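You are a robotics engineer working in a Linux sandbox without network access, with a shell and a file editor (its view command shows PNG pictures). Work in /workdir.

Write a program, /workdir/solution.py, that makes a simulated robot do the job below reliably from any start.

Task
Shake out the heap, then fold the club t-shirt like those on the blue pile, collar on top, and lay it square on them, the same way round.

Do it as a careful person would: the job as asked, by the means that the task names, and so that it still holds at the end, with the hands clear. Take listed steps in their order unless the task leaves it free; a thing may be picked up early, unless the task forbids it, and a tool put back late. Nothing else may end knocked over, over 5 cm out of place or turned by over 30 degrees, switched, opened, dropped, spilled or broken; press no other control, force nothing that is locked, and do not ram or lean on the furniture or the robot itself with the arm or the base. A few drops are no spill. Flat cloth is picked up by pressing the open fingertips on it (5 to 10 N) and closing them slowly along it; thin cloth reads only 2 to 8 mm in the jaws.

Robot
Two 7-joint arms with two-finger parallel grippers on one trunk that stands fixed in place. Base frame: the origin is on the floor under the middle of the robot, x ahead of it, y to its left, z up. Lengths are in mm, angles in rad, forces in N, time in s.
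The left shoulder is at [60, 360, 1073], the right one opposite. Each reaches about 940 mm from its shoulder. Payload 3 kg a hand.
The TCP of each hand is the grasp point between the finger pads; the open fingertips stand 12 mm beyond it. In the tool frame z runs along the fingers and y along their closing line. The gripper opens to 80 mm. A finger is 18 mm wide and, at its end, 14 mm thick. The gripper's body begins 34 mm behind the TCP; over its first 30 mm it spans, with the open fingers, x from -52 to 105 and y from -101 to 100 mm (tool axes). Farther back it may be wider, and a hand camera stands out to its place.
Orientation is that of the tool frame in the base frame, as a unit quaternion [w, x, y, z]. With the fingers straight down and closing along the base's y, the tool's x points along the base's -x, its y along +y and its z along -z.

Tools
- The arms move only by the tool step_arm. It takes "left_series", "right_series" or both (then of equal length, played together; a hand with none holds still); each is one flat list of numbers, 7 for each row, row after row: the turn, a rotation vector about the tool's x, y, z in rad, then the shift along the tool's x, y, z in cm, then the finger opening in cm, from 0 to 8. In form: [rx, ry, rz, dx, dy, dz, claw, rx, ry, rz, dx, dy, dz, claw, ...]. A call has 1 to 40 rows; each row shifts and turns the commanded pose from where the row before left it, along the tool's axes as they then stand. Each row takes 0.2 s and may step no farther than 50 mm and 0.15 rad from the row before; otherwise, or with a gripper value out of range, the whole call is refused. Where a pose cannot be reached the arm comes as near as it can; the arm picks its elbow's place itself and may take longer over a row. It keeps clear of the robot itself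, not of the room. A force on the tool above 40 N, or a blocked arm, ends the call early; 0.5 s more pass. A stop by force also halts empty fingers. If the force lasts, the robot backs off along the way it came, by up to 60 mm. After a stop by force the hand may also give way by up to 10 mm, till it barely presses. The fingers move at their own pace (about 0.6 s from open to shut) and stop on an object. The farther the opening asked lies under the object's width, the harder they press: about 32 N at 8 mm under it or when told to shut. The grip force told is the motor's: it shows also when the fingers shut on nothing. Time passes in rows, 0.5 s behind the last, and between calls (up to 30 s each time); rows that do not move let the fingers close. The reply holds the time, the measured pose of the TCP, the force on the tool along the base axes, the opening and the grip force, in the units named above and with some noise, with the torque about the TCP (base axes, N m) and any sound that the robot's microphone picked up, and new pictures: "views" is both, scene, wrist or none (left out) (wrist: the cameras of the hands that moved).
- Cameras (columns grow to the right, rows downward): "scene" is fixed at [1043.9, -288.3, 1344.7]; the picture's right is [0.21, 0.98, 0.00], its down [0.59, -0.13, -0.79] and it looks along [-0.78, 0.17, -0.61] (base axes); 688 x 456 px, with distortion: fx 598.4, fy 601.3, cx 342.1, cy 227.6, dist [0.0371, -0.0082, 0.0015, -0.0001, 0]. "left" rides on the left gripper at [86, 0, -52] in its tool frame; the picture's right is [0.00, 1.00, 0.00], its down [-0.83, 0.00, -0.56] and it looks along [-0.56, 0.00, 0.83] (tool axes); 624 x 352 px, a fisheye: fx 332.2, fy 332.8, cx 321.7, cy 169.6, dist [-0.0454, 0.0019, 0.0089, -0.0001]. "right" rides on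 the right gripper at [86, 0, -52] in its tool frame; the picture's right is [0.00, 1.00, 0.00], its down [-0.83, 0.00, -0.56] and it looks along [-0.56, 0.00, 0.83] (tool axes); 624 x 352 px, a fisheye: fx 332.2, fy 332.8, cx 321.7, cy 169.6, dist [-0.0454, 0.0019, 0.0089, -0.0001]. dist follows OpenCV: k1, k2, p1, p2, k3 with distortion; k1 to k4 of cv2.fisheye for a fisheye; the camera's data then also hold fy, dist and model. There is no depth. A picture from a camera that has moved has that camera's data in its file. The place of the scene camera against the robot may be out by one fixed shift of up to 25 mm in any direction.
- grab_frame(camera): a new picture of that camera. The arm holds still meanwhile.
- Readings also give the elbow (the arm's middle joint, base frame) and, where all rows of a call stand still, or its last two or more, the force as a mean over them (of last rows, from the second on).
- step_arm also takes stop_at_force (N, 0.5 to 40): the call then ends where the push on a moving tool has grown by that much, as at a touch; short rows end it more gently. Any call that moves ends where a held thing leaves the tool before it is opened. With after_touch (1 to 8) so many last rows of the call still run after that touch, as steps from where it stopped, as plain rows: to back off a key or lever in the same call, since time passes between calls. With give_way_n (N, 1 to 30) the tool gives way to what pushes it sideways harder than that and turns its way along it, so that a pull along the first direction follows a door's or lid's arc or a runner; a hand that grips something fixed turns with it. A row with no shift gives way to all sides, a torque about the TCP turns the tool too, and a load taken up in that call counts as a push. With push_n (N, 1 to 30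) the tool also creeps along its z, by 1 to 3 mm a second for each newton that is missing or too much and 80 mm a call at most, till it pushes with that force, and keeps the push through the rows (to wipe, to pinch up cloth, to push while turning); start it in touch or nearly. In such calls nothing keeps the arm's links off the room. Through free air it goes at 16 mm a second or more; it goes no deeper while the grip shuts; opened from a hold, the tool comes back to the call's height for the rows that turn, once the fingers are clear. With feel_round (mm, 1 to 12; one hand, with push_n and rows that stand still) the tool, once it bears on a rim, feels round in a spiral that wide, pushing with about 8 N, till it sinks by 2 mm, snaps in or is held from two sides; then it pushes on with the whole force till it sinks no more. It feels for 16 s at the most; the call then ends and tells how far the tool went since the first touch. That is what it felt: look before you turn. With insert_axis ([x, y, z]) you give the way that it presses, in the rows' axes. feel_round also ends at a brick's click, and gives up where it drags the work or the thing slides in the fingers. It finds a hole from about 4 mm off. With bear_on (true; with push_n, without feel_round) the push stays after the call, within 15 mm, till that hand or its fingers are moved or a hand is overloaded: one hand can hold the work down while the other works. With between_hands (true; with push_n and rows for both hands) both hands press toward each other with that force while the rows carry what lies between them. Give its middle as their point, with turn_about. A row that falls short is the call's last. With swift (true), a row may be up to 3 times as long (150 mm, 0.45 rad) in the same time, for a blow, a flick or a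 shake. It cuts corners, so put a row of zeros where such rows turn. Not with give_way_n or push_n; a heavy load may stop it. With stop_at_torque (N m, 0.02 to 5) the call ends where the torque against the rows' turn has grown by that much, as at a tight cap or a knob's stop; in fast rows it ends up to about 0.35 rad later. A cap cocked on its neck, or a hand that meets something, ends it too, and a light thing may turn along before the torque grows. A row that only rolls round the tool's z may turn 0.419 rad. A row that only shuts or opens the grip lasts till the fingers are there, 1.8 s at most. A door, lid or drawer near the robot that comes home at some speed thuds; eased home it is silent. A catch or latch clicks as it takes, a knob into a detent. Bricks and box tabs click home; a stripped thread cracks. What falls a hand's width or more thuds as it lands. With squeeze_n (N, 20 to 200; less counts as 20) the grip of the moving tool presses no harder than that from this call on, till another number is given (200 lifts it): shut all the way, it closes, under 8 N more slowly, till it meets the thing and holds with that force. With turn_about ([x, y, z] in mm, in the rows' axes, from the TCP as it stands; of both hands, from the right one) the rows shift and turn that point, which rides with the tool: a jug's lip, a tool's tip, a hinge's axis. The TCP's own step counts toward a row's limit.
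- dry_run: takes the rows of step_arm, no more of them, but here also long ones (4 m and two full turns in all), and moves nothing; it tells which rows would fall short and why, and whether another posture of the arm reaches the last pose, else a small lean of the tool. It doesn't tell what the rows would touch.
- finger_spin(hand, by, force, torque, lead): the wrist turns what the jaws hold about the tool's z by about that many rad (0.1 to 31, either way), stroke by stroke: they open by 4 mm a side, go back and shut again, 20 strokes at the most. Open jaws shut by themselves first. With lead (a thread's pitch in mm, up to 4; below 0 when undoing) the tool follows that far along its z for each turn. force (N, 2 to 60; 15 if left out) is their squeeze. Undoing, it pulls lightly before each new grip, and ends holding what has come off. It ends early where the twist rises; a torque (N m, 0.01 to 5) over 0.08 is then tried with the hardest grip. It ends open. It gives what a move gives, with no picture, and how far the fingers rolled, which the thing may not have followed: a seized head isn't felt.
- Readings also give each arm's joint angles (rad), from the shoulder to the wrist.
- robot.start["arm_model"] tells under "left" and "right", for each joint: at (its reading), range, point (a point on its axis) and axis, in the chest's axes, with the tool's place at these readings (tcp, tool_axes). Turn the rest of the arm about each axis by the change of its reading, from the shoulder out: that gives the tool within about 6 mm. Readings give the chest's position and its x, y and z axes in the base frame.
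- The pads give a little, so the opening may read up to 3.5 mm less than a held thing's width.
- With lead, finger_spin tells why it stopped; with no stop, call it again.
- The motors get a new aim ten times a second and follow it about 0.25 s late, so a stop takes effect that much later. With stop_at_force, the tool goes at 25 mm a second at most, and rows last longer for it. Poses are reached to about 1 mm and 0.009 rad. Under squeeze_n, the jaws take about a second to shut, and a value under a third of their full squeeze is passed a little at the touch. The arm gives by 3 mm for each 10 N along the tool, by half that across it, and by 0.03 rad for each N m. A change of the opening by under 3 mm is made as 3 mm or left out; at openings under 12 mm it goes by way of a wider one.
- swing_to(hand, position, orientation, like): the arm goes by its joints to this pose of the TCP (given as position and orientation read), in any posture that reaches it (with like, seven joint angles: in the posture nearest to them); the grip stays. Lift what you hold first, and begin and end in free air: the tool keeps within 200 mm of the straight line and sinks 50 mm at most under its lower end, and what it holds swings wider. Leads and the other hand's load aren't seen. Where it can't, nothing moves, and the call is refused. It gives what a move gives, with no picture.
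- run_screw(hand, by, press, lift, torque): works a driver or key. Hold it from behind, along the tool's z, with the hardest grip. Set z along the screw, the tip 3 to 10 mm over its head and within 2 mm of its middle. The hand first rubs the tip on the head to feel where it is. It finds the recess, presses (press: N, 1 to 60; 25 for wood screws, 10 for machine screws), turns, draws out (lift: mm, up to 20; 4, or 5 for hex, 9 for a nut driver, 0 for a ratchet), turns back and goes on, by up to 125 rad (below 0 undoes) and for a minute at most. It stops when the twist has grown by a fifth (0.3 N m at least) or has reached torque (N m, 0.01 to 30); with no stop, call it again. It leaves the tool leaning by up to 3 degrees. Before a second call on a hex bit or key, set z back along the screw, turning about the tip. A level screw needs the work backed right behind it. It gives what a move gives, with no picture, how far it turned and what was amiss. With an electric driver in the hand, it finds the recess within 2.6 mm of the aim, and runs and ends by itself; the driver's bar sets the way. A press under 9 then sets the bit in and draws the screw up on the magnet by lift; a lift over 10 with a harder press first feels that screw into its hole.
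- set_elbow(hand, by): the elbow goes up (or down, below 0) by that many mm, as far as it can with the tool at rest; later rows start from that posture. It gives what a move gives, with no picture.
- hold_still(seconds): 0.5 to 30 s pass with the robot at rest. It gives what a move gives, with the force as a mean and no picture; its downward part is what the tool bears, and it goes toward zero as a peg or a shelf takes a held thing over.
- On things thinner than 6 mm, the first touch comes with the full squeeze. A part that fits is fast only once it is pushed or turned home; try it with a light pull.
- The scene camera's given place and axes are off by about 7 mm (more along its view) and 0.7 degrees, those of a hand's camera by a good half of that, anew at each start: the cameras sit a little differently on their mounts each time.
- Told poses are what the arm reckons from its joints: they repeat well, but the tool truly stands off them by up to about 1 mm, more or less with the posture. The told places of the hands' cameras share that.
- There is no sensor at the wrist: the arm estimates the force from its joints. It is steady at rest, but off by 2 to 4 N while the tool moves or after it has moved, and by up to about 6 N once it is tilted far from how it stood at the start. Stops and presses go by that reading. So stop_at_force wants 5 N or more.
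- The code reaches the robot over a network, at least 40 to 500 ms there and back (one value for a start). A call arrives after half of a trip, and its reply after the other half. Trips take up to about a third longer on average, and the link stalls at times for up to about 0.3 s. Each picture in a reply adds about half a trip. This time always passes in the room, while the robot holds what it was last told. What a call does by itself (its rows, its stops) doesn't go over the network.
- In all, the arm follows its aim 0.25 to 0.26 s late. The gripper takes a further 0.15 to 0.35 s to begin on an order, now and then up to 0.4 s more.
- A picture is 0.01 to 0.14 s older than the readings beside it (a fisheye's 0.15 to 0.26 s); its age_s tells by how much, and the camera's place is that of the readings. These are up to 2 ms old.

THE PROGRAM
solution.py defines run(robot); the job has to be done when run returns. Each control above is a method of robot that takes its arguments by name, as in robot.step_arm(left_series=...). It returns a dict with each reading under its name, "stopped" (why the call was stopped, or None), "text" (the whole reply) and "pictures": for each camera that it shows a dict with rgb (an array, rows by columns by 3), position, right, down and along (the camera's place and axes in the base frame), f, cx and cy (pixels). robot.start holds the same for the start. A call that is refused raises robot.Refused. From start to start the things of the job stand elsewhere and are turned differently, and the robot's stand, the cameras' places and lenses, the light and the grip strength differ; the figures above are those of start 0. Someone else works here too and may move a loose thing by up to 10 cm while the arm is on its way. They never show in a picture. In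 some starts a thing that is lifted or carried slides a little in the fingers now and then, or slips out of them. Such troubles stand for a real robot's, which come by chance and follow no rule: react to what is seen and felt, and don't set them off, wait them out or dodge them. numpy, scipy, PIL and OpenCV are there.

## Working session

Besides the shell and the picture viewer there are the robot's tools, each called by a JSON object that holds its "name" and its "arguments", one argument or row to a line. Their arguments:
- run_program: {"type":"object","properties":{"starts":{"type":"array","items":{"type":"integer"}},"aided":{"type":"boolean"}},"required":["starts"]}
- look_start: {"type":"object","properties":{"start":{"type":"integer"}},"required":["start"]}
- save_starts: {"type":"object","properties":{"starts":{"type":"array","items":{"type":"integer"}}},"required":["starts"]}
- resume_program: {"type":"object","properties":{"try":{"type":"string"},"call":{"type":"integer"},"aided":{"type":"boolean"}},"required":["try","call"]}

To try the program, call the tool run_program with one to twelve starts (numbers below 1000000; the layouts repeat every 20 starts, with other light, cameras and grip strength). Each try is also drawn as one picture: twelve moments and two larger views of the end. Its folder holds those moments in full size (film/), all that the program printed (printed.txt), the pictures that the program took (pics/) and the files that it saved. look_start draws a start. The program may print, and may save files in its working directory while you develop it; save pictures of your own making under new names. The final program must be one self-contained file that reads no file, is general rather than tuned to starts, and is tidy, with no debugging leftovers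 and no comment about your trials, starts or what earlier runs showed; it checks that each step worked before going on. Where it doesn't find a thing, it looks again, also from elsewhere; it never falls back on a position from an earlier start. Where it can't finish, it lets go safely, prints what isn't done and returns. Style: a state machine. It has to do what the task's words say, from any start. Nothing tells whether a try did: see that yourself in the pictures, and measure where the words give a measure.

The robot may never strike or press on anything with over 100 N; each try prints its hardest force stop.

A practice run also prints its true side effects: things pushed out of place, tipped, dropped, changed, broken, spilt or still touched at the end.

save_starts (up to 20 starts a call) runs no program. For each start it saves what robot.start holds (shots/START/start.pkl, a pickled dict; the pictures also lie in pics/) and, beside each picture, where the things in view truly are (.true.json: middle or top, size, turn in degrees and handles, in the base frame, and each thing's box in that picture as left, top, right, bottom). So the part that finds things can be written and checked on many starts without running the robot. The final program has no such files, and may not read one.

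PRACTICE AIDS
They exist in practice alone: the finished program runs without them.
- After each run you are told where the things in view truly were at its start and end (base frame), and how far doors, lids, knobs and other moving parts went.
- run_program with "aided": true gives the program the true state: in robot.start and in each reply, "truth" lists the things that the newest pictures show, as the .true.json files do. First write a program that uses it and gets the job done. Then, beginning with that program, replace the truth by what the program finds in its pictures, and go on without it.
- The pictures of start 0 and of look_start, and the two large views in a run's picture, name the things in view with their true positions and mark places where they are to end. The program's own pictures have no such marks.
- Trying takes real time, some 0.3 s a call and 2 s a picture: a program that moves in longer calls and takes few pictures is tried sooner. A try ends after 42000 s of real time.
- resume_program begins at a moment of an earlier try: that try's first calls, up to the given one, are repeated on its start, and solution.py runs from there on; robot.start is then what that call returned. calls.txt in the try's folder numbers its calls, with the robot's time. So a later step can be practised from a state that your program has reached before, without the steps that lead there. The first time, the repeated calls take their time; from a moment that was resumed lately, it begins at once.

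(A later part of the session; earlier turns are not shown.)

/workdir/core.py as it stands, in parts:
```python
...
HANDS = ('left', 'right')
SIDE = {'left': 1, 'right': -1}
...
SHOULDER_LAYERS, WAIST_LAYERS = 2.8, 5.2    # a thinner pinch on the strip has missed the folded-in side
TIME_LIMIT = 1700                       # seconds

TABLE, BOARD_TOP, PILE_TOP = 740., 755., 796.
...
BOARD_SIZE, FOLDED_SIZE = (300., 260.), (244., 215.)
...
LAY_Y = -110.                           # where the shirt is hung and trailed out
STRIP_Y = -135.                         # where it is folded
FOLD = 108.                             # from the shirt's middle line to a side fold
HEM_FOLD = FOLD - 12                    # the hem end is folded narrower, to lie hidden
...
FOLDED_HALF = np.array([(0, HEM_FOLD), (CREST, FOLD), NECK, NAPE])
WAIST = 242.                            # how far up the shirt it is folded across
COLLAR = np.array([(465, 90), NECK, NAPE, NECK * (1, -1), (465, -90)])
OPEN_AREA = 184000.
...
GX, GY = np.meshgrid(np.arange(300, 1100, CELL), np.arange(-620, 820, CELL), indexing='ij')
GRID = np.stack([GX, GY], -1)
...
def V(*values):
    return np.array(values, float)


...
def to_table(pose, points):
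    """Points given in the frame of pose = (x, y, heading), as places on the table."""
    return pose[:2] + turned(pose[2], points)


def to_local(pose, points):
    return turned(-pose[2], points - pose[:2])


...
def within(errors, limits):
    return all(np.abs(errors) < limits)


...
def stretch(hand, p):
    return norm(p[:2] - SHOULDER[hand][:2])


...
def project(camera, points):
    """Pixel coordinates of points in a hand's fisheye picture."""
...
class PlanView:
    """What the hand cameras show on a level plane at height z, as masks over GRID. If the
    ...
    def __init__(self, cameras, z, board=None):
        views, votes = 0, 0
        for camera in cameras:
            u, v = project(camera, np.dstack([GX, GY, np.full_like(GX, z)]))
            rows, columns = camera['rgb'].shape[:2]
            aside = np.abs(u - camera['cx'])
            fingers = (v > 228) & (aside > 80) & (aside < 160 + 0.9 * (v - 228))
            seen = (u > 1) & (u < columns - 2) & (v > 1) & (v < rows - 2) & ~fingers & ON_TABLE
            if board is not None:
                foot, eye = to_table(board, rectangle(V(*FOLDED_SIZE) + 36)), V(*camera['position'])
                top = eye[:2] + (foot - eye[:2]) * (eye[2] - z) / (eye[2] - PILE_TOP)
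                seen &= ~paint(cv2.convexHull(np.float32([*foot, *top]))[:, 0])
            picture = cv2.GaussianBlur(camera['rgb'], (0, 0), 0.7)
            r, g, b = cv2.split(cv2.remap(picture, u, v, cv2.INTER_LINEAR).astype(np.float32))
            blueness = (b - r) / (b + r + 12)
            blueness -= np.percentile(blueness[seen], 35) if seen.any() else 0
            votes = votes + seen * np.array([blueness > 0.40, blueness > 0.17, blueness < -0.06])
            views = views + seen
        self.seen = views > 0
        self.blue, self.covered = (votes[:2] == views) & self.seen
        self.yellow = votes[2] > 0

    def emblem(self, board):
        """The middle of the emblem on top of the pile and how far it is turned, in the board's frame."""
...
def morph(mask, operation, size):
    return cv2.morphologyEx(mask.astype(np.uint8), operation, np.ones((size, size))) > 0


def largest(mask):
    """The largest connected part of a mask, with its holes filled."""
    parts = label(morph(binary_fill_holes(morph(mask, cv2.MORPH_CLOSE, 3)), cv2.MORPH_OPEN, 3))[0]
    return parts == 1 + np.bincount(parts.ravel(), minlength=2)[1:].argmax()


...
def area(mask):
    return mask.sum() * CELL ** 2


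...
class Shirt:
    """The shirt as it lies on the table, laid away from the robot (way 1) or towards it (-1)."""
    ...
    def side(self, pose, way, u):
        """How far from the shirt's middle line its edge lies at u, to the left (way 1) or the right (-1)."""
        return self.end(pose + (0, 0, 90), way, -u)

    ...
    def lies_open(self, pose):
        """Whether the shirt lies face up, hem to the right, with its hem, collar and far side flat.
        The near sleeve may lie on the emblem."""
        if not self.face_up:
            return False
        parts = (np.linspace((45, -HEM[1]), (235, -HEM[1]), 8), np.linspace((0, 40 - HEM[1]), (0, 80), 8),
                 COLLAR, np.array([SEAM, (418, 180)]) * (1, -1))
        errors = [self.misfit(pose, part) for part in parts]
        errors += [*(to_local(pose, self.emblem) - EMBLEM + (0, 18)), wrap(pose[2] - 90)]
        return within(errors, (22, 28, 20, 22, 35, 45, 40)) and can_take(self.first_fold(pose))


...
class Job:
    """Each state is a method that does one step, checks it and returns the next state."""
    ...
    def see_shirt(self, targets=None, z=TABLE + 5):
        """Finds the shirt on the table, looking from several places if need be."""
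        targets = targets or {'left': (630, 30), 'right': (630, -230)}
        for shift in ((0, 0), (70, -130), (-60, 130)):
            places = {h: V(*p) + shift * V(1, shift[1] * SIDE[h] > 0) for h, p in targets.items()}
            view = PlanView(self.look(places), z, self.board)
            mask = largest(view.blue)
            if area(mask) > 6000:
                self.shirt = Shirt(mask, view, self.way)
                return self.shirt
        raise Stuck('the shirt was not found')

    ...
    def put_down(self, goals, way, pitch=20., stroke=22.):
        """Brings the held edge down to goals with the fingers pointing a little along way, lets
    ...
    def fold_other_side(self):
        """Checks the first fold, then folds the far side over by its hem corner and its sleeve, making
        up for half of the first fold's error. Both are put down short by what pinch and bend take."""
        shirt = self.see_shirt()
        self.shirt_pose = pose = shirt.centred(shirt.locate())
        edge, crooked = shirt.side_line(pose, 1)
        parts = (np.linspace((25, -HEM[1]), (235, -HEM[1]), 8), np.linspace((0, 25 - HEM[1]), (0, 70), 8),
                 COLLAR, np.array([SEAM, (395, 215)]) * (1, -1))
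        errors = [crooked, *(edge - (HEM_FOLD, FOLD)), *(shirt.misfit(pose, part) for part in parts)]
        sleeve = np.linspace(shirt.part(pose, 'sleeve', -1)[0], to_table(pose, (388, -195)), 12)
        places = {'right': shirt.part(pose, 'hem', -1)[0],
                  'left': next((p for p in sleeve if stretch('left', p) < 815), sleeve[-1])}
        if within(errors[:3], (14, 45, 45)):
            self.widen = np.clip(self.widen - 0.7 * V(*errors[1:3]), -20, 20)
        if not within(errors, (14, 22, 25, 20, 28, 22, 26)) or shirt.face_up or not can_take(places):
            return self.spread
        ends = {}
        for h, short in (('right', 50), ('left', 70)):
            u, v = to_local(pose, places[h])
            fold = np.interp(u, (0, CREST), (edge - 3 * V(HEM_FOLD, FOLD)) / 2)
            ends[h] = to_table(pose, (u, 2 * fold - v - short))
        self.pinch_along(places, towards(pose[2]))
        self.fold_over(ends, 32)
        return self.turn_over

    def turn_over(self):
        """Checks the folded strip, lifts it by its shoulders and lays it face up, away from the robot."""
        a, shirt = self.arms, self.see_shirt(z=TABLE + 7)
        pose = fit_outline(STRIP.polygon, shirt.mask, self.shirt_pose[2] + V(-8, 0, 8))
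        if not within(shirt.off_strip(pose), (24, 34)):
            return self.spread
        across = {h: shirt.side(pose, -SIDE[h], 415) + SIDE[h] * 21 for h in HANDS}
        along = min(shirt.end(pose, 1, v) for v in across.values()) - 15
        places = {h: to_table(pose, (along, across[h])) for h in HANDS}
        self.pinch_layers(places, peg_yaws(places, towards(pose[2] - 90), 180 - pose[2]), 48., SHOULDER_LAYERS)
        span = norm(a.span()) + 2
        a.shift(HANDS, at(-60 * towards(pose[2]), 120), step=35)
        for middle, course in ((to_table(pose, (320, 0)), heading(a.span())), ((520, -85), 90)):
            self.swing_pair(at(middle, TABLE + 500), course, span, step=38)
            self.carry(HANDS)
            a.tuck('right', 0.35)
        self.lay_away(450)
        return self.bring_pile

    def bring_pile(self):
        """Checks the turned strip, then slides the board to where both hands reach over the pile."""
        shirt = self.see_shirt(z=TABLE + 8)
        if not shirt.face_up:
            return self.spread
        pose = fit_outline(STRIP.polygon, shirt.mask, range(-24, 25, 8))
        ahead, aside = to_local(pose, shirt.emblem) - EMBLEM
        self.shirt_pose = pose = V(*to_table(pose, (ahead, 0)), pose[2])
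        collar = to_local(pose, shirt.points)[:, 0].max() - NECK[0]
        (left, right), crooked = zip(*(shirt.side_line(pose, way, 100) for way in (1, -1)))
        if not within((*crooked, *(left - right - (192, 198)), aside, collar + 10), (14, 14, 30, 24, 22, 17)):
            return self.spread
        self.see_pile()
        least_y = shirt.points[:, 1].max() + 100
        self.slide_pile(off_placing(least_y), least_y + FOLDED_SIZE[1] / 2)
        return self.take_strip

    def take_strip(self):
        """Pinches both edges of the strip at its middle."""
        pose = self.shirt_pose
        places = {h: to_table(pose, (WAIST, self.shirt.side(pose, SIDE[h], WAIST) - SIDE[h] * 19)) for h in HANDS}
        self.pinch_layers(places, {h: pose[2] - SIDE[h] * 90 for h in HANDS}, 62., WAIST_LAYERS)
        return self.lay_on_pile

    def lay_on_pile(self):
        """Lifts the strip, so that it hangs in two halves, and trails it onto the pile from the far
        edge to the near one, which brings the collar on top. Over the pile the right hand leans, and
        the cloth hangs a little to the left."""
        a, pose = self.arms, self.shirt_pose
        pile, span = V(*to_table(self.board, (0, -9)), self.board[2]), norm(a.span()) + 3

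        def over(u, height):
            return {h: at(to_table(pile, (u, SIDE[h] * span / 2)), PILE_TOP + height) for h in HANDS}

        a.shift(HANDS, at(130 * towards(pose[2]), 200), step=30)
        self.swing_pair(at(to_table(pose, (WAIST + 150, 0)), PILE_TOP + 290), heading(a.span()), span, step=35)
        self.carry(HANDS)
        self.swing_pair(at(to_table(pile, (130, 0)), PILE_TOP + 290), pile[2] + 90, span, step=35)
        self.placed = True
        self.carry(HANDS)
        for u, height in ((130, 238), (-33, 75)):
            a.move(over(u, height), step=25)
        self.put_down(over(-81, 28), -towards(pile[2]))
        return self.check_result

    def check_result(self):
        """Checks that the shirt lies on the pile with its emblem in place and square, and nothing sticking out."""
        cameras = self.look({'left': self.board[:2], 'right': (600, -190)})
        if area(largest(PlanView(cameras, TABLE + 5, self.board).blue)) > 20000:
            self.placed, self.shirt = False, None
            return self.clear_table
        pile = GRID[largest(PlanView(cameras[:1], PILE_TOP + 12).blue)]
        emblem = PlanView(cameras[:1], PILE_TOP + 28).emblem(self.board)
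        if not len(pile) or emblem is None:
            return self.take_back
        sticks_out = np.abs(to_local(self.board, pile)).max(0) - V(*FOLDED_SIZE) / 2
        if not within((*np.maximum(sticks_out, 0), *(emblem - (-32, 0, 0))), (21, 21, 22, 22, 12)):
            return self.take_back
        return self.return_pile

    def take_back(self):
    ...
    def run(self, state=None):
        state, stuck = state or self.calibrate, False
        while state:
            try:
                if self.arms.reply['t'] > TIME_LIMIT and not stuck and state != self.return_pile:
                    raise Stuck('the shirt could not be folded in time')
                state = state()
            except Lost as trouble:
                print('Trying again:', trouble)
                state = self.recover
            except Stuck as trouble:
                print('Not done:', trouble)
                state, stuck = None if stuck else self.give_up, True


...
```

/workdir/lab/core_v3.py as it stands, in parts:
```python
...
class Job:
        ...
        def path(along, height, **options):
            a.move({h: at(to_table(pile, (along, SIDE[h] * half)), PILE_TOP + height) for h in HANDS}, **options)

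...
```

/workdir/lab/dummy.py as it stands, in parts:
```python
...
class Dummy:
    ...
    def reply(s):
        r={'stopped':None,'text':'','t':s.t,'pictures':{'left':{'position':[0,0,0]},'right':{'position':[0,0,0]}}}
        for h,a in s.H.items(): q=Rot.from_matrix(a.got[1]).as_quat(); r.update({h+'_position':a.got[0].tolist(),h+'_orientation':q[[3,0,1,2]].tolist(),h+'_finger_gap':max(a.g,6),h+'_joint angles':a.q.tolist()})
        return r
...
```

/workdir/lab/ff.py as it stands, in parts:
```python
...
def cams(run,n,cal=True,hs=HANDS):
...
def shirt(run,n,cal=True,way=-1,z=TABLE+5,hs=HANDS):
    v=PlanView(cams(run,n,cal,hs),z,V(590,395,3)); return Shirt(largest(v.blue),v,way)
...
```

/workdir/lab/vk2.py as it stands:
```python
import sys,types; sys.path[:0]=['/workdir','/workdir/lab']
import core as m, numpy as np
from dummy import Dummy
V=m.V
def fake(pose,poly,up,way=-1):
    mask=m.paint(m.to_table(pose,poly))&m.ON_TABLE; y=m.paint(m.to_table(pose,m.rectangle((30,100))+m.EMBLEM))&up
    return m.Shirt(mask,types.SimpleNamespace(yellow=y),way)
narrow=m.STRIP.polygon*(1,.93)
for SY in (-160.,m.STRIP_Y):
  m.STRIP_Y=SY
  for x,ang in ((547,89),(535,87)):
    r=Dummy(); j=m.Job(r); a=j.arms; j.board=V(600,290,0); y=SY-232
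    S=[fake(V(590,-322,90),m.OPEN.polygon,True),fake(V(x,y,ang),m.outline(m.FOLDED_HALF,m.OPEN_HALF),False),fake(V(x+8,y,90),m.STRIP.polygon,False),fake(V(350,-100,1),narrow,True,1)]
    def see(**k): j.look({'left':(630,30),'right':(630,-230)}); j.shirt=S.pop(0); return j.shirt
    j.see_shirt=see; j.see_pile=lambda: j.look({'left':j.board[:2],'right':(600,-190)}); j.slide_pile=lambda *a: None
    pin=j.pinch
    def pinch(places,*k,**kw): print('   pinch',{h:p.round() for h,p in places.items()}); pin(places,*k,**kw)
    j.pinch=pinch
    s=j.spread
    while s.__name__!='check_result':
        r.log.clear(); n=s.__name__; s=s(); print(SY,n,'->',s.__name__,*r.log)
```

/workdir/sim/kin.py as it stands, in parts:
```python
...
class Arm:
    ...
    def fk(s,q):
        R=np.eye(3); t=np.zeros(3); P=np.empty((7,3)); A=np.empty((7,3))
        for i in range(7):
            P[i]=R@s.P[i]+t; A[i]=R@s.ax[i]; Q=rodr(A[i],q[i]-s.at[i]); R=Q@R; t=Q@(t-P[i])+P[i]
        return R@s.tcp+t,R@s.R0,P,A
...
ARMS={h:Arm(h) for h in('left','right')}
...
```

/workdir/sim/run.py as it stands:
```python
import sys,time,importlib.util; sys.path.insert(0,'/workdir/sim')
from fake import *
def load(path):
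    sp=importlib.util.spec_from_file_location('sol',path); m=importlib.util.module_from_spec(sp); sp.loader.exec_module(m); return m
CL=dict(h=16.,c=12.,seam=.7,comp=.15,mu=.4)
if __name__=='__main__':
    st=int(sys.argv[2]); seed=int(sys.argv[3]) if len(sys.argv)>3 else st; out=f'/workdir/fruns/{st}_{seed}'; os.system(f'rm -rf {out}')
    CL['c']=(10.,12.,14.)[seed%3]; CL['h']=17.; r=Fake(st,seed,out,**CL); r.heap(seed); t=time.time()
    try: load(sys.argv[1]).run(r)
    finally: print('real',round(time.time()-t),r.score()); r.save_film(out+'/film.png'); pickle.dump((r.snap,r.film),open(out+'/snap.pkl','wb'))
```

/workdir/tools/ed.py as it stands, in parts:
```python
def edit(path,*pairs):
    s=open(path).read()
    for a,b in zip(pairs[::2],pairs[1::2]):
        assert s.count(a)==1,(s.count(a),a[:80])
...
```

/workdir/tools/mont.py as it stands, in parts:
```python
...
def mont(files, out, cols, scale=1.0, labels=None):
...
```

```bash
cd /workdir && cat > lab/tug.py <<'E'
import sys; sys.path[:0]=['/workdir/sim','/workdir']
from kin import *; from scipy.optimize import least_squares
A=ARMS['right']
for q1,q3 in (([0.58,-0.41,0.12,2.23,-0.45,0.87,0.92],-.2),([0.22,-0.23,0.11,1.91,0.17,1.42,-1.26],-.62)):
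    q1=np.array(q1); p,R,_,_=A.fk(q1)
    def f(q): p0,R0,_,_=A.fk(q); return np.r_[(p0-p)/100,Rot.from_matrix(R0@R.T).as_rotvec(),q[2]-q3]
    q0=least_squares(f,q1).x; print(q0.round(2), 'elbow',A.fk(q0)[2][3].round(),A.fk(q1)[2][3].round())
    for s in (.25,.5,.75): pp,RR,_,_=A.fk(q0+s*(q1-q0)); print('  ',s,(pp-p).round(1),np.degrees(Rot.from_matrix(RR@R.T).magnitude()).round(1))
E
python3 lab/tug.py; cat tools/ed.py; cat lab/ff.py; cat tools/build.sh
```

```text
[ 0.96 -0.41 -0.2   2.21 -0.63  0.94  1.04] elbow [  43. -413. 1395.] [  12. -380. 1395.]
   0.25 [-1.  -0.5  2.1] 0.1
   0.5 [-1.3 -0.6  2.8] 0.2
   0.75 [-1.  -0.4  2.1] 0.1
[ 1.07 -0.29 -0.62  1.91 -0.03  1.41 -1.1 ] elbow [  89. -406. 1395.] [  66. -349. 1399.]
   0.25 [-3.1 -1.5  8.4] 0.8
   0.5 [-4.3 -1.5 10.8] 1.1
   0.75 [-3.2 -0.7  7.8] 0.8
def edit(path,*pairs):
    s=open(path).read()
    for a,b in zip(pairs[::2],pairs[1::2]):
        assert s.count(a)==1,(s.count(a),a[:80])
        s=s.replace(a,b)
    open(path,'w').write(s)
def swap(path,name,new,indent='    '):
    """replace the def called name"""
    import re
    s=open(path).read(); m=re.search(rf'^{indent}def {name}\(.*?(?=^{indent}def |^{indent}# ----|^\S|\Z)' if indent else rf'^def {name}\(.*?\n(?=\n\n\S|\Z)',s,re.S|re.M); assert m,name
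    tail=len(m.group(0))-len(m.group(0).rstrip('\n'))
    open(path,'w').write(s[:m.start()]+(new.strip('\n')+'\n'*tail if new else '')+s[m.end():])
import sys,pickle,glob,os; sys.path[:0]=['/workdir/tools','/workdir']
from geo import load
import core as m; from core import *
E={'115':{'left':(-9.8,-6.9),'right':(2.9,-1.7)},'121':{'left':(-.6,-1.2),'right':(-.6,6.9)},'104':{'left':(-1.7,-.6),'right':(-1.7,-3.5)},'101':{'left':(-.6,-2.9),'right':(1.2,-1.2)}}
def cams(run,n,cal=True,hs=HANDS):
    out=[]
    for h in hs:
        f=f'runs/{run}/pics/{n}_{h}.png'
        if not os.path.exists(f): continue
        c=load(f)
        if cal and run[-3:] in E: c['position']=V(*c['position'])-V(*E[run[-3:]][h],0)
        out.append(c)
    return out
def shirt(run,n,cal=True,way=-1,z=TABLE+5,hs=HANDS):
    v=PlanView(cams(run,n,cal,hs),z,V(590,395,3)); return Shirt(largest(v.blue),v,way)
if __name__=='__main__':
  for run,pairs in (('026_start115',(('065','070'),('097','101'),('111','116'))),('026_start121',(('115','120'),('168','173'))),('023_start104',(('066','072'),)),('023_start101',(('069','080'),('168','177')))):
    for a,b in pairs:
        for cal in (0,1):
            s=shirt(run,a,cal); p=s.locate(); pc=s.centred(p); ff=s.first_fold(p)
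            t=shirt(run,b,cal); q=t.centred(t.locate()); e,_=t.side_line(q,1)
            print(run[-3:],a,cal,'fit',p.round(1),pc[2].round(1),'far',[round(s.side(pc,-1,u)) for u in (30,230)],'pinch',ff['right'].round(),ff['left'].round(),'| after',q.round(1),'far',[round(t.side(q,-1,u)) for u in (30,230)],'edge',e.round())
#!/bin/bash
cd /workdir; cat core.py tools/tail.py $@ > dev.py
```

```bash
cd /workdir && cat > lab/mk15.py <<'E'
import sys; sys.path.insert(0,'tools')
from ed import edit, swap
P='core.py'
edit(P,
"TIME_LIMIT = 1700                       # seconds\n",
"REDO_UNTIL, TIME_LIMIT = 1350, 1750     # seconds: till when an untidy result is undone, and any work begun\n",
"STRIP_Y = -135.                         #","STRIP_Y = -95.                          #",
"FOLD = 108. ","FOLD = 106. ",
"WAIST = 242.                            # how far up the shirt it is folded across\n",
"WAIST = 235.                            # how far up the shirt it is folded across\n"
"WAIST_SPAN = 136.                       # held this far in, the folded sides hang shut\n",
"        self.yellow = votes[2] > 0\n",
"        self.yellow = votes[2] > 0\n        self.cloth = self.blue | self.yellow & morph(self.blue, cv2.MORPH_CLOSE, 17)\n",
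"            mask = largest(view.blue)\n","            mask = largest(view.cloth)\n",
"within(errors, (22, 28, 20, 22, 35, 45, 40))","within(errors, (22, 28, 24, 22, 35, 45, 40))",
"stretch('left', p) < 815","stretch('left', p) < 820",
"(14, 22, 25, 20, 28, 22, 26)","(14, 22, 25, 20, 28, 26, 26)",
"('left', 70)","('left', 63)",
"+ SIDE[h] * 21 for h in HANDS}","+ SIDE[h] * 18 for h in HANDS}",
"""        if not within((*crooked, *(left - right - (192, 198)), aside, collar + 10), (14, 14, 30, 24, 22, 17)):
            return self.spread
""",
"""        errors = (*crooked, *(left - right - (190, 194)), aside, collar + 18)
        if not within(errors, (14, 14, 32, 24, 20, 26)) and self.arms.reply['t'] < REDO_UNTIL:
            return self.spread
""",
"""        \"\"\"Pinches both edges of the strip at its middle.\"\"\"
        pose = self.shirt_pose
        places = {h: to_table(pose, (WAIST, self.shirt.side(pose, SIDE[h], WAIST) - SIDE[h] * 19)) for h in HANDS}
""",
"""        \"\"\"Pinches both folded sides of the strip, halfway along it.\"\"\"
        pose = self.shirt_pose
        middle = np.mean([self.shirt.side(pose, way, WAIST) for way in (1, -1)])
        places = {h: to_table(pose, (WAIST, middle + SIDE[h] * WAIST_SPAN / 2)) for h in HANDS}
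""",
"self.put_down(over(-81, 28)","self.put_down(over(-84, 28)",
"""        if not len(pile) or emblem is None:
            return self.take_back
        sticks_out = np.abs(to_local(self.board, pile)).max(0) - V(*FOLDED_SIZE) / 2
        if not within((*np.maximum(sticks_out, 0), *(emblem - (-32, 0, 0))), (21, 21, 22, 22, 12)):
            return self.take_back
        return self.return_pile
""",
"""        if len(pile) and emblem is not None:
            beyond = np.maximum([pile.max(0), -pile.min(0)] - V(*FOLDED_SIZE) / 2, 0)
            if within((*beyond.max(0), *beyond.sum(0), *(emblem - (-32, 0, 0))), (22, 22, 30, 30, 22, 22, 12)):
                return self.return_pile
        if self.arms.reply['t'] < REDO_UNTIL:
            return self.take_back
        print('Not done: the shirt does not lie neatly on the pile')
        return self.return_pile
""",
"        pile = GRID[largest(PlanView(cameras[:1], PILE_TOP + 12).blue)]\n",
"        pile = to_local(self.board, GRID[largest(PlanView(cameras[:1], PILE_TOP + 12).blue)])\n",
"""        state, stuck = state or self.calibrate, False
""",
"""        state, stuck = state or self.calibrate, False
        beginnings = (self.clear_table, self.shake_out, self.take_tip, self.spread)
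""",
"TIME_LIMIT and not stuck and state != self.return_pile:","TIME_LIMIT and not stuck and state in beginnings:",
)
E
python3 lab/mk15.py && cat > lab/mk_mask.py <<'E'
import sys,glob,os; sys.path[:0]=['/workdir/tools','/workdir','/workdir/lab']
from ff import *
for run in ('028_start138','028_start129','026_start121','026_start115','023_start101'):
    out=[]
    for f in sorted(glob.glob(f'runs/{run}/pics/*_left.png')):
        n=os.path.basename(f)[:3]; C=cams(run,n)
        if len(C)<2 or abs(C[0]['position'][1]-30)>20 or abs(C[0]['position'][2]-1280)>12: continue
        v=PlanView(C,TABLE+6,V(610,395,8)); a,b=largest(v.blue),largest(v.cloth)
        out.append(f"{n}:{area(a^b):.0f}{'U' if Shirt(a,v).face_up else 'd'}{'U' if Shirt(b,v).face_up else 'd'}")
    print(run,*out)
E
python3 lab/mk_mask.py; sed -i 's/for SY in (-160.,m.STRIP_Y)/for SY in (m.STRIP_Y,)/' lab/vk2.py; python3 lab/vk2.py
```

```text
028_start138 011:0UU 019:0dd 046:0dd 061:0dd 069:0UU 077:0UU 082:0dd 087:0dd 098:9512dU 101:9156dU 108:0UU 114:0dd 117:0dd 126:4024dU 128:9068dU 148:0dd 155:0UU 162:0UU 165:0dd 170:0dd 178:12336dU
028_start129 014:0dd 021:1976dU 049:0dd 058:0dd 066:0UU 075:0UU 082:0UU 088:0dd 093:0dd 102:92UU 104:0UU 113:0UU 121:0UU 130:0dd 138:0UU 142:0dd 147:0dd 156:0UU 159:0UU 177:0dd 184:0UU
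026_start121 009:0dd 017:348dd 044:820dd 052:0dd 062:0UU 072:0UU 080:4UU 088:0UU 097:0UU 106:64UU 115:0UU 120:0dd 124:0dd 133:12UU 135:84UU 154:6908dU 162:0dd 168:0UU 173:0dd 178:0dd 187:0UU 190:0UU
026_start115 011:968dU 019:0dd 037:0dd 046:136UU 054:0dd 065:0UU 070:0dd 073:0dd 081:0UU 089:0UU 097:0UU 101:0dd 104:0dd 111:0UU 116:0dd 119:0dd 126:0UU 130:0dd 133:0dd 139:0UU 148:64UU 155:0UU 162:0UU 166:0dd 169:0dd 175:0UU 181:0dd 182:0dd 189:0UU 194:0dd 195:0dd 202:0UU
023_start101 009:0dd 017:0UU 035:1040dd 052:0UU 061:0dd 069:0UU 080:0UU 084:0dd 090:0dd 115:456dd 118:404dd 123:0dd 145:0dd 153:0dd 160:0UU 168:0UU 177:0UU 181:0dd 185:0dd
-95.0 spread -> fold_first_side [n6 cl40@5]
   pinch {'right': array([ 686., -308.]), 'left': array([707., 116.])}
-95.0 fold_first_side -> fold_other_side [n17 cl54@0] [n29 cl205@0 LOW762]
   pinch {'right': array([ 699., -314.]), 'left': array([794.,  28.])}
-95.0 fold_other_side -> turn_over [n17 cl40@16 LOW762] [n18 cl48@0 LOW761] [n11 cl127@7]
   pinch {'left': array([642., 129.]), 'right': array([466., 129.])}
-95.0 turn_over -> bring_pile [n18 cl40@17] [n32 cl29@23 LOW740] [n14 cl27@13] [n12 cl23@5] [n22 cl23@21 LOW762]
-95.0 bring_pile -> take_strip [n21 cl21@3 LOW762] [n7 cl77@0]
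   pinch {'left': array([584., -28.]), 'right': array([ 586., -164.])}
-95.0 take_strip -> lay_on_pile [n20 cl23@18 LOW750]
-95.0 lay_on_pile -> check_result [n12 cl21@11] [n11 cl21@8] [n16 cl21@12]
-95.0 spread -> fold_first_side [n6 cl40@5]
   pinch {'right': array([ 686., -308.]), 'left': array([707., 116.])}
-95.0 fold_first_side -> fold_other_side [n17 cl54@0] [n29 cl205@0 LOW762]
   pinch {'right': array([ 687., -320.]), 'left': array([794.,  19.])}
-95.0 fold_other_side -> turn_over [n17 cl40@16 LOW762] [n18 cl47@0 LOW761] [n11 cl126@7]
   pinch {'left': array([630., 129.]), 'right': array([454., 129.])}
-95.0 turn_over -> bring_pile [n18 cl40@17] [n32 cl29@23 LOW740] [n14 cl28@13] [n12 cl23@5] [n22 cl23@21 LOW762]
-95.0 bring_pile -> take_strip [n21 cl21@3 LOW762] [n7 cl77@0]
   pinch {'left': array([584., -28.]), 'right': array([ 586., -164.])}
-95.0 take_strip -> lay_on_pile [n20 cl23@18 LOW750]
-95.0 lay_on_pile -> check_result [n12 cl21@11] [n11 cl21@8] [n16 cl21@12]
```

```bash
cd /workdir && cat > lab/mk_mask2.py <<'E'
import sys; sys.path[:0]=['/workdir/tools','/workdir','/workdir/lab']
from ff import *; from mont import mont; import geo
T=[];N=[]
for run,n in (('028_start138','178'),('028_start138','126'),('028_start129','021'),('026_start115','011'),('026_start121','044'),('026_start121','154'),('023_start101','035'),('023_start101','115')):
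    C=cams(run,n); v=PlanView(C,TABLE+6,V(610,395,8)); a,b=largest(v.blue),largest(v.cloth)
    u,w=project(C[1],np.dstack([GX,GY,np.full_like(GX,746)])); im=cv2.remap(np.ascontiguousarray(C[1]['rgb'][...,::-1]),u,w,cv2.INTER_LINEAR)
    cs=cv2.findContours(np.uint8(a^b),cv2.RETR_LIST,cv2.CHAIN_APPROX_NONE)[0]; cv2.drawContours(im,cs,-1,(0,0,255),1)
    T.append(np.ascontiguousarray(im[330:40:-1,420:60:-1])); N.append(run[-3:]+' '+n)
mont(T,'view/b.png',4,1.1,N)
E
python3 lab/mk_mask2.py; (timeout 500 python3 sim/run.py core.py 8 1 2>&1 | tail -8) & (timeout 500 python3 sim/run.py core.py 12 1 2>&1 | tail -8); wait
```

```text
(no output)
```

View /workdir/view/b.png

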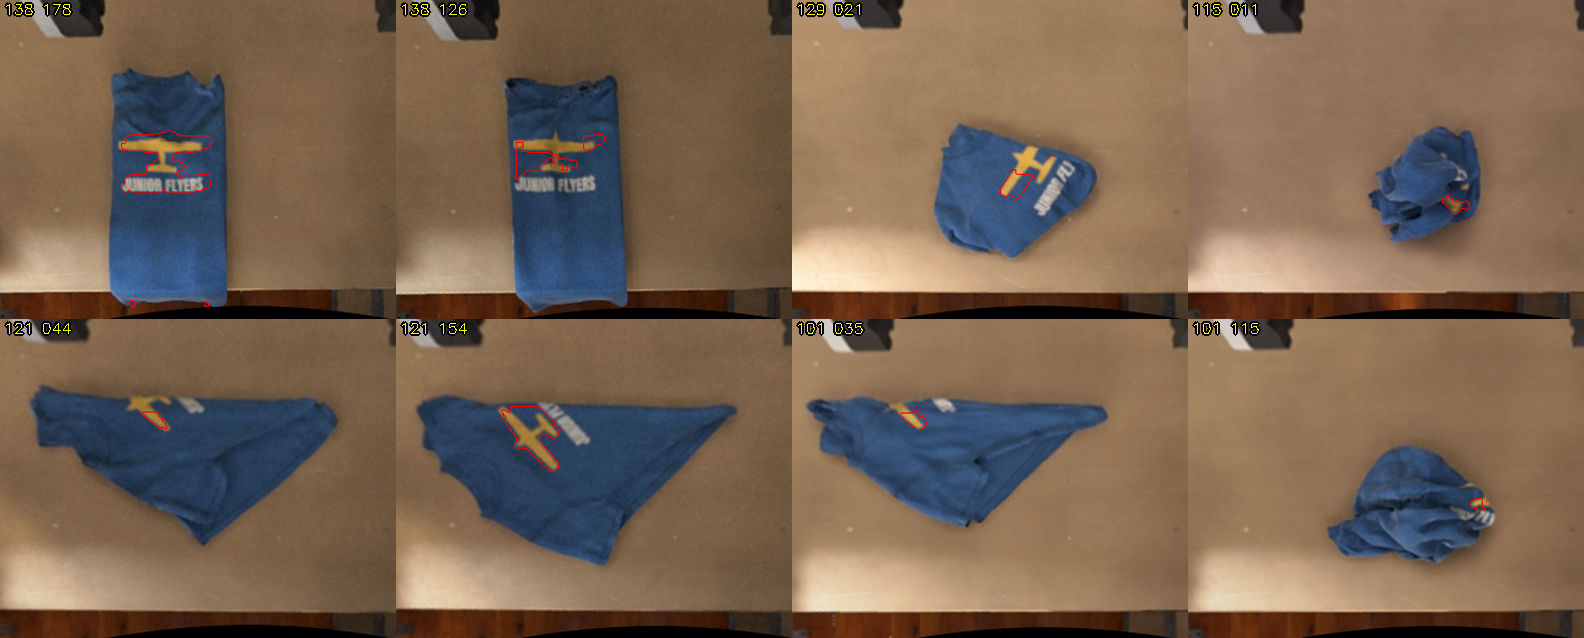

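```bash
cd /workdir && pkill -f sim/run.py; cat > lab/cr.py <<'E'
import sys,types; sys.path[:0]=['/workdir/tools','/workdir','/workdir/lab']
from ff import *; from dummy import Dummy
w=m.within
def within(e,l): r=w(e,l); print('   ',r,np.round(e).astype(int).tolist(),l); return r
m.within=within
for run,b in (('028_start138',(620,261,-4)),('025_start42',(599,289,0)),('024_start42',(599,291,0)),('022_start42',(599,289,0)),('023_start104',(665,299,-5))):
    ns=[os.path.basename(f)[:3] for f in sorted(glob.glob(f'runs/{run}/pics/*_left.png'))]
    ns=[n for n in ns if len(cams(run,n))==2 and abs(cams(run,n)[0]['position'][1]-b[1])<8 and abs(cams(run,n)[0]['position'][2]-1280)<12]
    for n in ns[-3:]:
        j=m.Job(Dummy()); j.board=V(*b); j.placed=True; j.look=lambda t: cams(run,n); print(run,n,j.check_result().__name__)
j=m.Job(Dummy()); j.arms.reply['t']=2000; j.home=None; j.run(j.spread)
E
timeout 100 python3 lab/cr.py; awk 'length>120' core.py; cp core.py lab/core_v15.py
printf '\nREDO_UNTIL, TIME_LIMIT = 0, 340\n' > tools/short.py; tools/build.sh tools/short.py; cp dev.py solution.py; python3 -c "import ast;ast.parse(open('solution.py').read())"
```

```text
    False [8, 27, 8, 49, -6, 3, 2] (22, 22, 30, 30, 22, 22, 12)
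028_start138 191 take_back
028_start138 197 clear_table
028_start138 200 clear_table
025_start42 081 clear_table
025_start42 092 clear_table
    False [15, 26, 15, 26, 2, 18, 0] (22, 22, 30, 30, 22, 22, 12)
025_start42 108 take_back
024_start42 080 clear_table
024_start42 091 clear_table
    False [5, 32, 8, 45, 28, 5, -4] (22, 22, 30, 30, 22, 22, 12)
024_start42 098 take_back
022_start42 080 clear_table
    True [0, 10, 0, 17, 21, -21, 3] (22, 22, 30, 30, 22, 22, 12)
022_start42 087 return_pile
023_start104 089 clear_table
    False [12, 14, 16, 15, 20, -5, 12] (22, 22, 30, 30, 22, 22, 12)
023_start104 096 take_back
Not done: the shirt could not be folded in time
```

{"name": "run_program", "arguments": {
  "starts": [148,152],
  "aided": false
}}

```text
start 148: the program ran to its end; ended at 324 s after 75 calls; force stops 0; side effects: none; picture: runs/031_start148/film.png
truly, at the start (base frame, mm): club t-shirt middle [621.0, -220.0, 775.0], its own corners (two of the hem, then the upper outer ends) [[702.0, -225.0, 742.0], [626.0, -243.0, 741.0], [604.0, -122.0, 741.0], [682.0, -293.0, 743.0]], the middle of its top edge [530.0, -167.0, 741.0], 17% lying open; parts box middle [452.0, -683.0, 1012.0], turned -177.0 degrees; parts box middle [461.0, -677.0, 972.0], turned -177.0 degrees; parts box middle [458.0, -678.0, 1120.0], turned 178.0 degrees; parts box middle [462.0, -685.0, 1060.0], turned -174.0 degrees; folded club t-shirt middle [681.0, 197.0, 786.0], turned -98.0 degrees; folded club t-shirt middle [678.0, 194.0, 765.0], turned -100.0 degrees; shirt board middle [678.0, 199.0, 747.0], turned -99.0 degrees; parts box middle [689.0, -678.0, 1002.0], turned -179.0 degrees; parts box middle [682.0, -683.0, 967.0], turned -180.0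 degrees
truly, at the end (base frame, mm): club t-shirt middle [675.0, 207.0, 811.0], its own corners (two of the hem, then the upper outer ends) [[783.0, 280.0, 813.0], [744.0, 146.0, 807.0], [722.0, 155.0, 809.0], [737.0, 283.0, 811.0]], the middle of its top edge [800.0, 198.0, 797.0], 30% lying open; folded club t-shirt middle [680.0, 205.0, 786.0], turned -98.0 degrees
.1,0.4 r[780,-174,768]e4 g4.4 q0.0,0.0,0.2 
== turn_over -> bring_pile t235 r3542
 #54 look n21 241+2.4 l[540,31,1213]e1 g80.0 q0.0,0.1,1.7 r[539,-228,1213]e2 g79.9 q-0.1,0.0,1.6 
  swing left [0.3  0.2  0.3  1.44 0.05 1.67 0.61]
  swing right [ 0.13 -0.08  0.12  1.76  0.05  1.64  0.23]
  check bring_pile False [28, 10, 40, 27, 3, -15] (14, 14, 32, 24, 20, 26)
 #57 look n9 247+0.9 l[562,409,1212]e2 g80.0 q-0.0,-0.0,1.7 r[510,-191,1213]e1 g79.9 q0.2,0.1,1.6 
  swing left [-0.36 -0.06  0.26  1.74 -0.    1.66 -0.1 ]
  board [653. 408.  12.] []
 #59 push n21 253+0.7 l[647,473,830]e2 g80.0 q0.2,0.5,0.7 r[399,-370,1120]e1 g79.9 q-0.1,-0.0,1.3 
 #60 push n2 258+3.9 l[628,563,830]e2 g80.0 q0.1,0.4,0.8 
 #61 push n10 260+0.8 l[698,453,831]e1 g80.0 q0.2,0.3,1.0 
 #62 look n14 264+0.7 l[558,300,1213]e1 g80.0 q0.4,0.0,1.7 r[510,-190,1213]e1 g79.9 q0.2,0.1,1.6 
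  board [657. 295.  -7.] []
 #63 push n25 270+1.1 l[715,429,831]e2 g80.0 q0.2,0.3,0.9 r[399,-370,1120]e1 g79.9 q-0.0,-0.0,1.3 
 #64 look n14 273+0.6 l[564,276,1213]e1 g80.0 q0.4,0.0,1.7 r[510,-190,1213]e1 g79.9 q0.2,0.1,1.6 
  board [657. 279.  -9.] []
== bring_pile -> take_strip t273 r3788
 #65 pinch n20 283+6.0 l[622,-37,776]e1 g7.3 q0.6,-0.4,0.5 r[618,-173,776]e1 g6.2 q0.3,0.1,0.4 
== take_strip -> lay_on_pile t283 r4058
 #66 lay_on_pi n12 286+0.7 l[773,-34,1085]e2 g7.2 q0.7,-0.4,0.8 r[769,-172,1087]e2 g6.2 q0.2,-0.0,1.3 
 #67 lay_on_pi n11 290+0.9 l[795,317,1086]e1 g7.2 q0.6,-0.4,1.4 r[774,180,1087]e1 g6.2 q0.1,-0.2,0.4 
 #68 put_down n16 294+0.8 l[584,351,825]e1 g7.2 q0.6,-0.4,1.0 r[564,215,826]e3 g6.2 q0.6,0.2,0.6 
== lay_on_pile -> check_result t294 r4327
 #69 look n23 300+1.5 l[567,278,1212]e1 g79.8 q0.8,0.0,1.7 r[510,-191,1213]e1 g80.0 q0.1,0.1,1.6 
  swing left [-0.38 -0.02  0.52  1.7   0.04  1.66  0.14]
  check check_result True [3, 16, 5, 21, 6, 1, 10] (22, 22, 30, 30, 22, 22, 12)
== check_result -> return_pile t302 r4426
 #71 push n28 308+0.9 l[672,365,862]e1 g79.8 q0.3,0.5,1.0 r[399,-370,1121]e1 g80.0 q-0.1,-0.1,1.3 
 #72 look n15 312+0.7 l[556,208,1213]e1 g79.8 q0.5,0.1,1.6 r[510,-190,1214]e1 g80.0 q0.1,0.1,1.6 
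  swing left [-0.28 -0.01  0.55  1.69  0.06  1.65  0.27]
  board [647. 213.  -9.] []
 #74 push n29 320+0.8 l[399,450,1121]e2 g79.8 q0.1,0.1,1.2 r[507,236,863]e3 g80.0 q0.2,-0.7,0.8 
 #75 look n15 324+0.6 l[592,207,1211]e1 g79.8 q0.5,-0.0,1.7 r[508,-191,1212]e2 g80.0 q0.1,0.1,1.6 
  board [678. 207.  -9.] []
  check return_pile True [0, 0, 0] (1.6, 1.6, 2)
== return_pile -> None t324 r4550

start 152: the program ran to its end; ended at 363 s after 88 calls; force stops 0; side effects: none; picture: runs/031_start152/film.png
truly, at the start (base frame, mm): club t-shirt middle [639.0, -200.0, 775.0], its own corners (two of the hem, then the upper outer ends) [[558.0, -196.0, 742.0], [634.0, -177.0, 741.0], [655.0, -298.0, 741.0], [578.0, -127.0, 743.0]], the middle of its top edge [730.0, -253.0, 741.0], 17% lying open; folded club t-shirt middle [658.0, 124.0, 786.0], turned -68.0 degrees; folded club t-shirt middle [656.0, 130.0, 765.0], turned -71.0 degrees; shirt board middle [655.0, 124.0, 747.0], turned -69.0 degrees; parts box middle [452.0, -683.0, 1012.0], turned -178.0 degrees; parts box middle [461.0, -677.0, 972.0], turned -177.0 degrees; parts box middle [685.0, -681.0, 1050.0], turned -178.0 degrees; parts box middle [689.0, -678.0, 1002.0], turned -179.0 degrees; parts box middle [682.0, -684.0, 967.0], turned -180.0 degrees
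truly, at the end (base frame, mm): club t-shirt middle [636.0, 136.0, 808.0], its own corners (two of the hem, then the upper outer ends) [[696.0, 228.0, 813.0], [762.0, 137.0, 803.0], [686.0, 162.0, 802.0], [676.0, 226.0, 813.0]], the middle of its top edge [752.0, 164.0, 800.0], 30% lying open; folded club t-shirt middle [647.0, 131.0, 786.0], turned -68.0 degrees
 l[589,551,830]e1 g80.0 q0.1,0.4,0.8 
 #68 push n10 272+0.8 l[594,428,831]e2 g80.0 q0.2,0.5,0.7 
 #69 look n16 275+0.5 l[510,268,1213]e1 g80.0 q0.3,0.1,1.6 r[509,-190,1213]e1 g80.0 q0.3,0.1,1.6 
  board [602. 277.   2.] []
== bring_pile -> take_strip t275 r3918
 #70 pinch n20 285+5.8 l[601,-27,776]e2 g7.0 q0.6,-0.3,0.3 r[612,-164,776]e2 g5.9 q0.3,-0.1,0.4 
== take_strip -> lay_on_pile t285 r4150
 #71 lay_on_pi n12 288+0.7 l[751,-17,1085]e1 g7.0 q0.7,-0.2,0.9 r[761,-156,1087]e1 g5.9 q0.4,-0.1,1.3 
 #72 lay_on_pi n11 291+0.9 l[728,343,1086]e1 g7.0 q0.6,-0.2,1.3 r[736,204,1088]e2 g5.9 q0.3,-0.3,0.6 
 #73 put_down n16 295+0.5 l[514,334,825]e1 g7.2 q0.6,-0.2,0.9 r[523,194,825]e2 g5.8 q0.7,0.0,0.8 
== lay_on_pile -> check_result t295 r4416
 #74 look n23 301+1.0 l[511,277,1213]e1 g79.8 q0.9,0.3,1.7 r[510,-191,1214]e2 g80.0 q0.3,0.1,1.6 
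  swing left [-0.29 -0.22  0.4   1.9   0.1   1.64  0.1 ]
  check check_result True [4, 10, 5, 20, 3, 14, 0] (22, 22, 30, 30, 22, 22, 12)
== check_result -> return_pile t303 r4497
 #76 push n31 310+0.9 l[541,256,861]e2 g79.8 q0.6,1.3,0.4 r[401,-371,1121]e1 g80.0 q0.0,0.0,1.3 
 #77 look n19 314+0.5 l[547,120,1212]e1 g79.8 q0.7,0.0,1.7 r[510,-191,1213]e1 g80.0 q0.3,0.1,1.6 
  swing left [-0.02  0.07  0.46  1.6   0.06  1.65  0.45]
  board [632. 125.  23.] []
 #79 push n27 322+0.7 l[401,450,1121]e1 g79.8 q-0.0,-0.0,1.2 r[470,100,861]e3 g80.0 q0.3,-1.0,0.3 
 #80 look n13 325+0.6 l[558,132,1212]e1 g79.8 q0.4,0.0,1.7 r[508,-190,1213]e2 g80.0 q0.2,0.1,1.6 
  board [630. 125.  21.] []
 #81 push n27 331+0.7 l[401,451,1121]e2 g79.8 q-0.0,-0.0,1.2 r[478,67,862]e1 g80.0 q0.2,-1.0,0.3 
 #82 look n13 334+0.6 l[556,132,1213]e1 g79.8 q0.4,0.0,1.7 r[508,-190,1213]e2 g80.0 q0.2,0.1,1.6 
  board [630. 126.  21.] []
 #83 push n27 340+0.8 l[401,451,1121]e2 g79.8 q0.0,-0.0,1.2 r[478,68,862]e1 g80.0 q0.2,-1.0,0.3 
 #84 look n13 344+0.5 l[556,132,1213]e1 g79.8 q0.4,0.0,1.7 r[508,-189,1214]e2 g80.0 q0.2,0.1,1.6 
  board [630. 124.  21.] []
 #85 push n27 350+0.8 l[401,451,1121]e2 g79.8 q0.0,0.0,1.2 r[478,66,862]e1 g80.0 q0.2,-1.0,0.3 
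 #86 look n13 353+0.7 l[556,132,1213]e1 g79.8 q0.4,0.0,1.7 r[508,-189,1214]e3 g80.0 q0.2,0.1,1.6 
  board [631. 126.  21.] []
 #87 push n27 359+0.7 l[401,451,1122]e2 g79.8 q0.0,0.0,1.2 r[481,67,860]e2 g80.0 q0.2,-1.0,0.3 
 #88 look n13 363+0.8 l[556,133,1213]e1 g79.8 q0.5,0.0,1.7 r[509,-191,1212]e1 g80.0 q0.1,0.1,1.6 
  board [629. 125.  21.] []
  check return_pile True [1, 0, 0] (1.6, 1.6, 2)
== return_pile -> None t363 r4736
```

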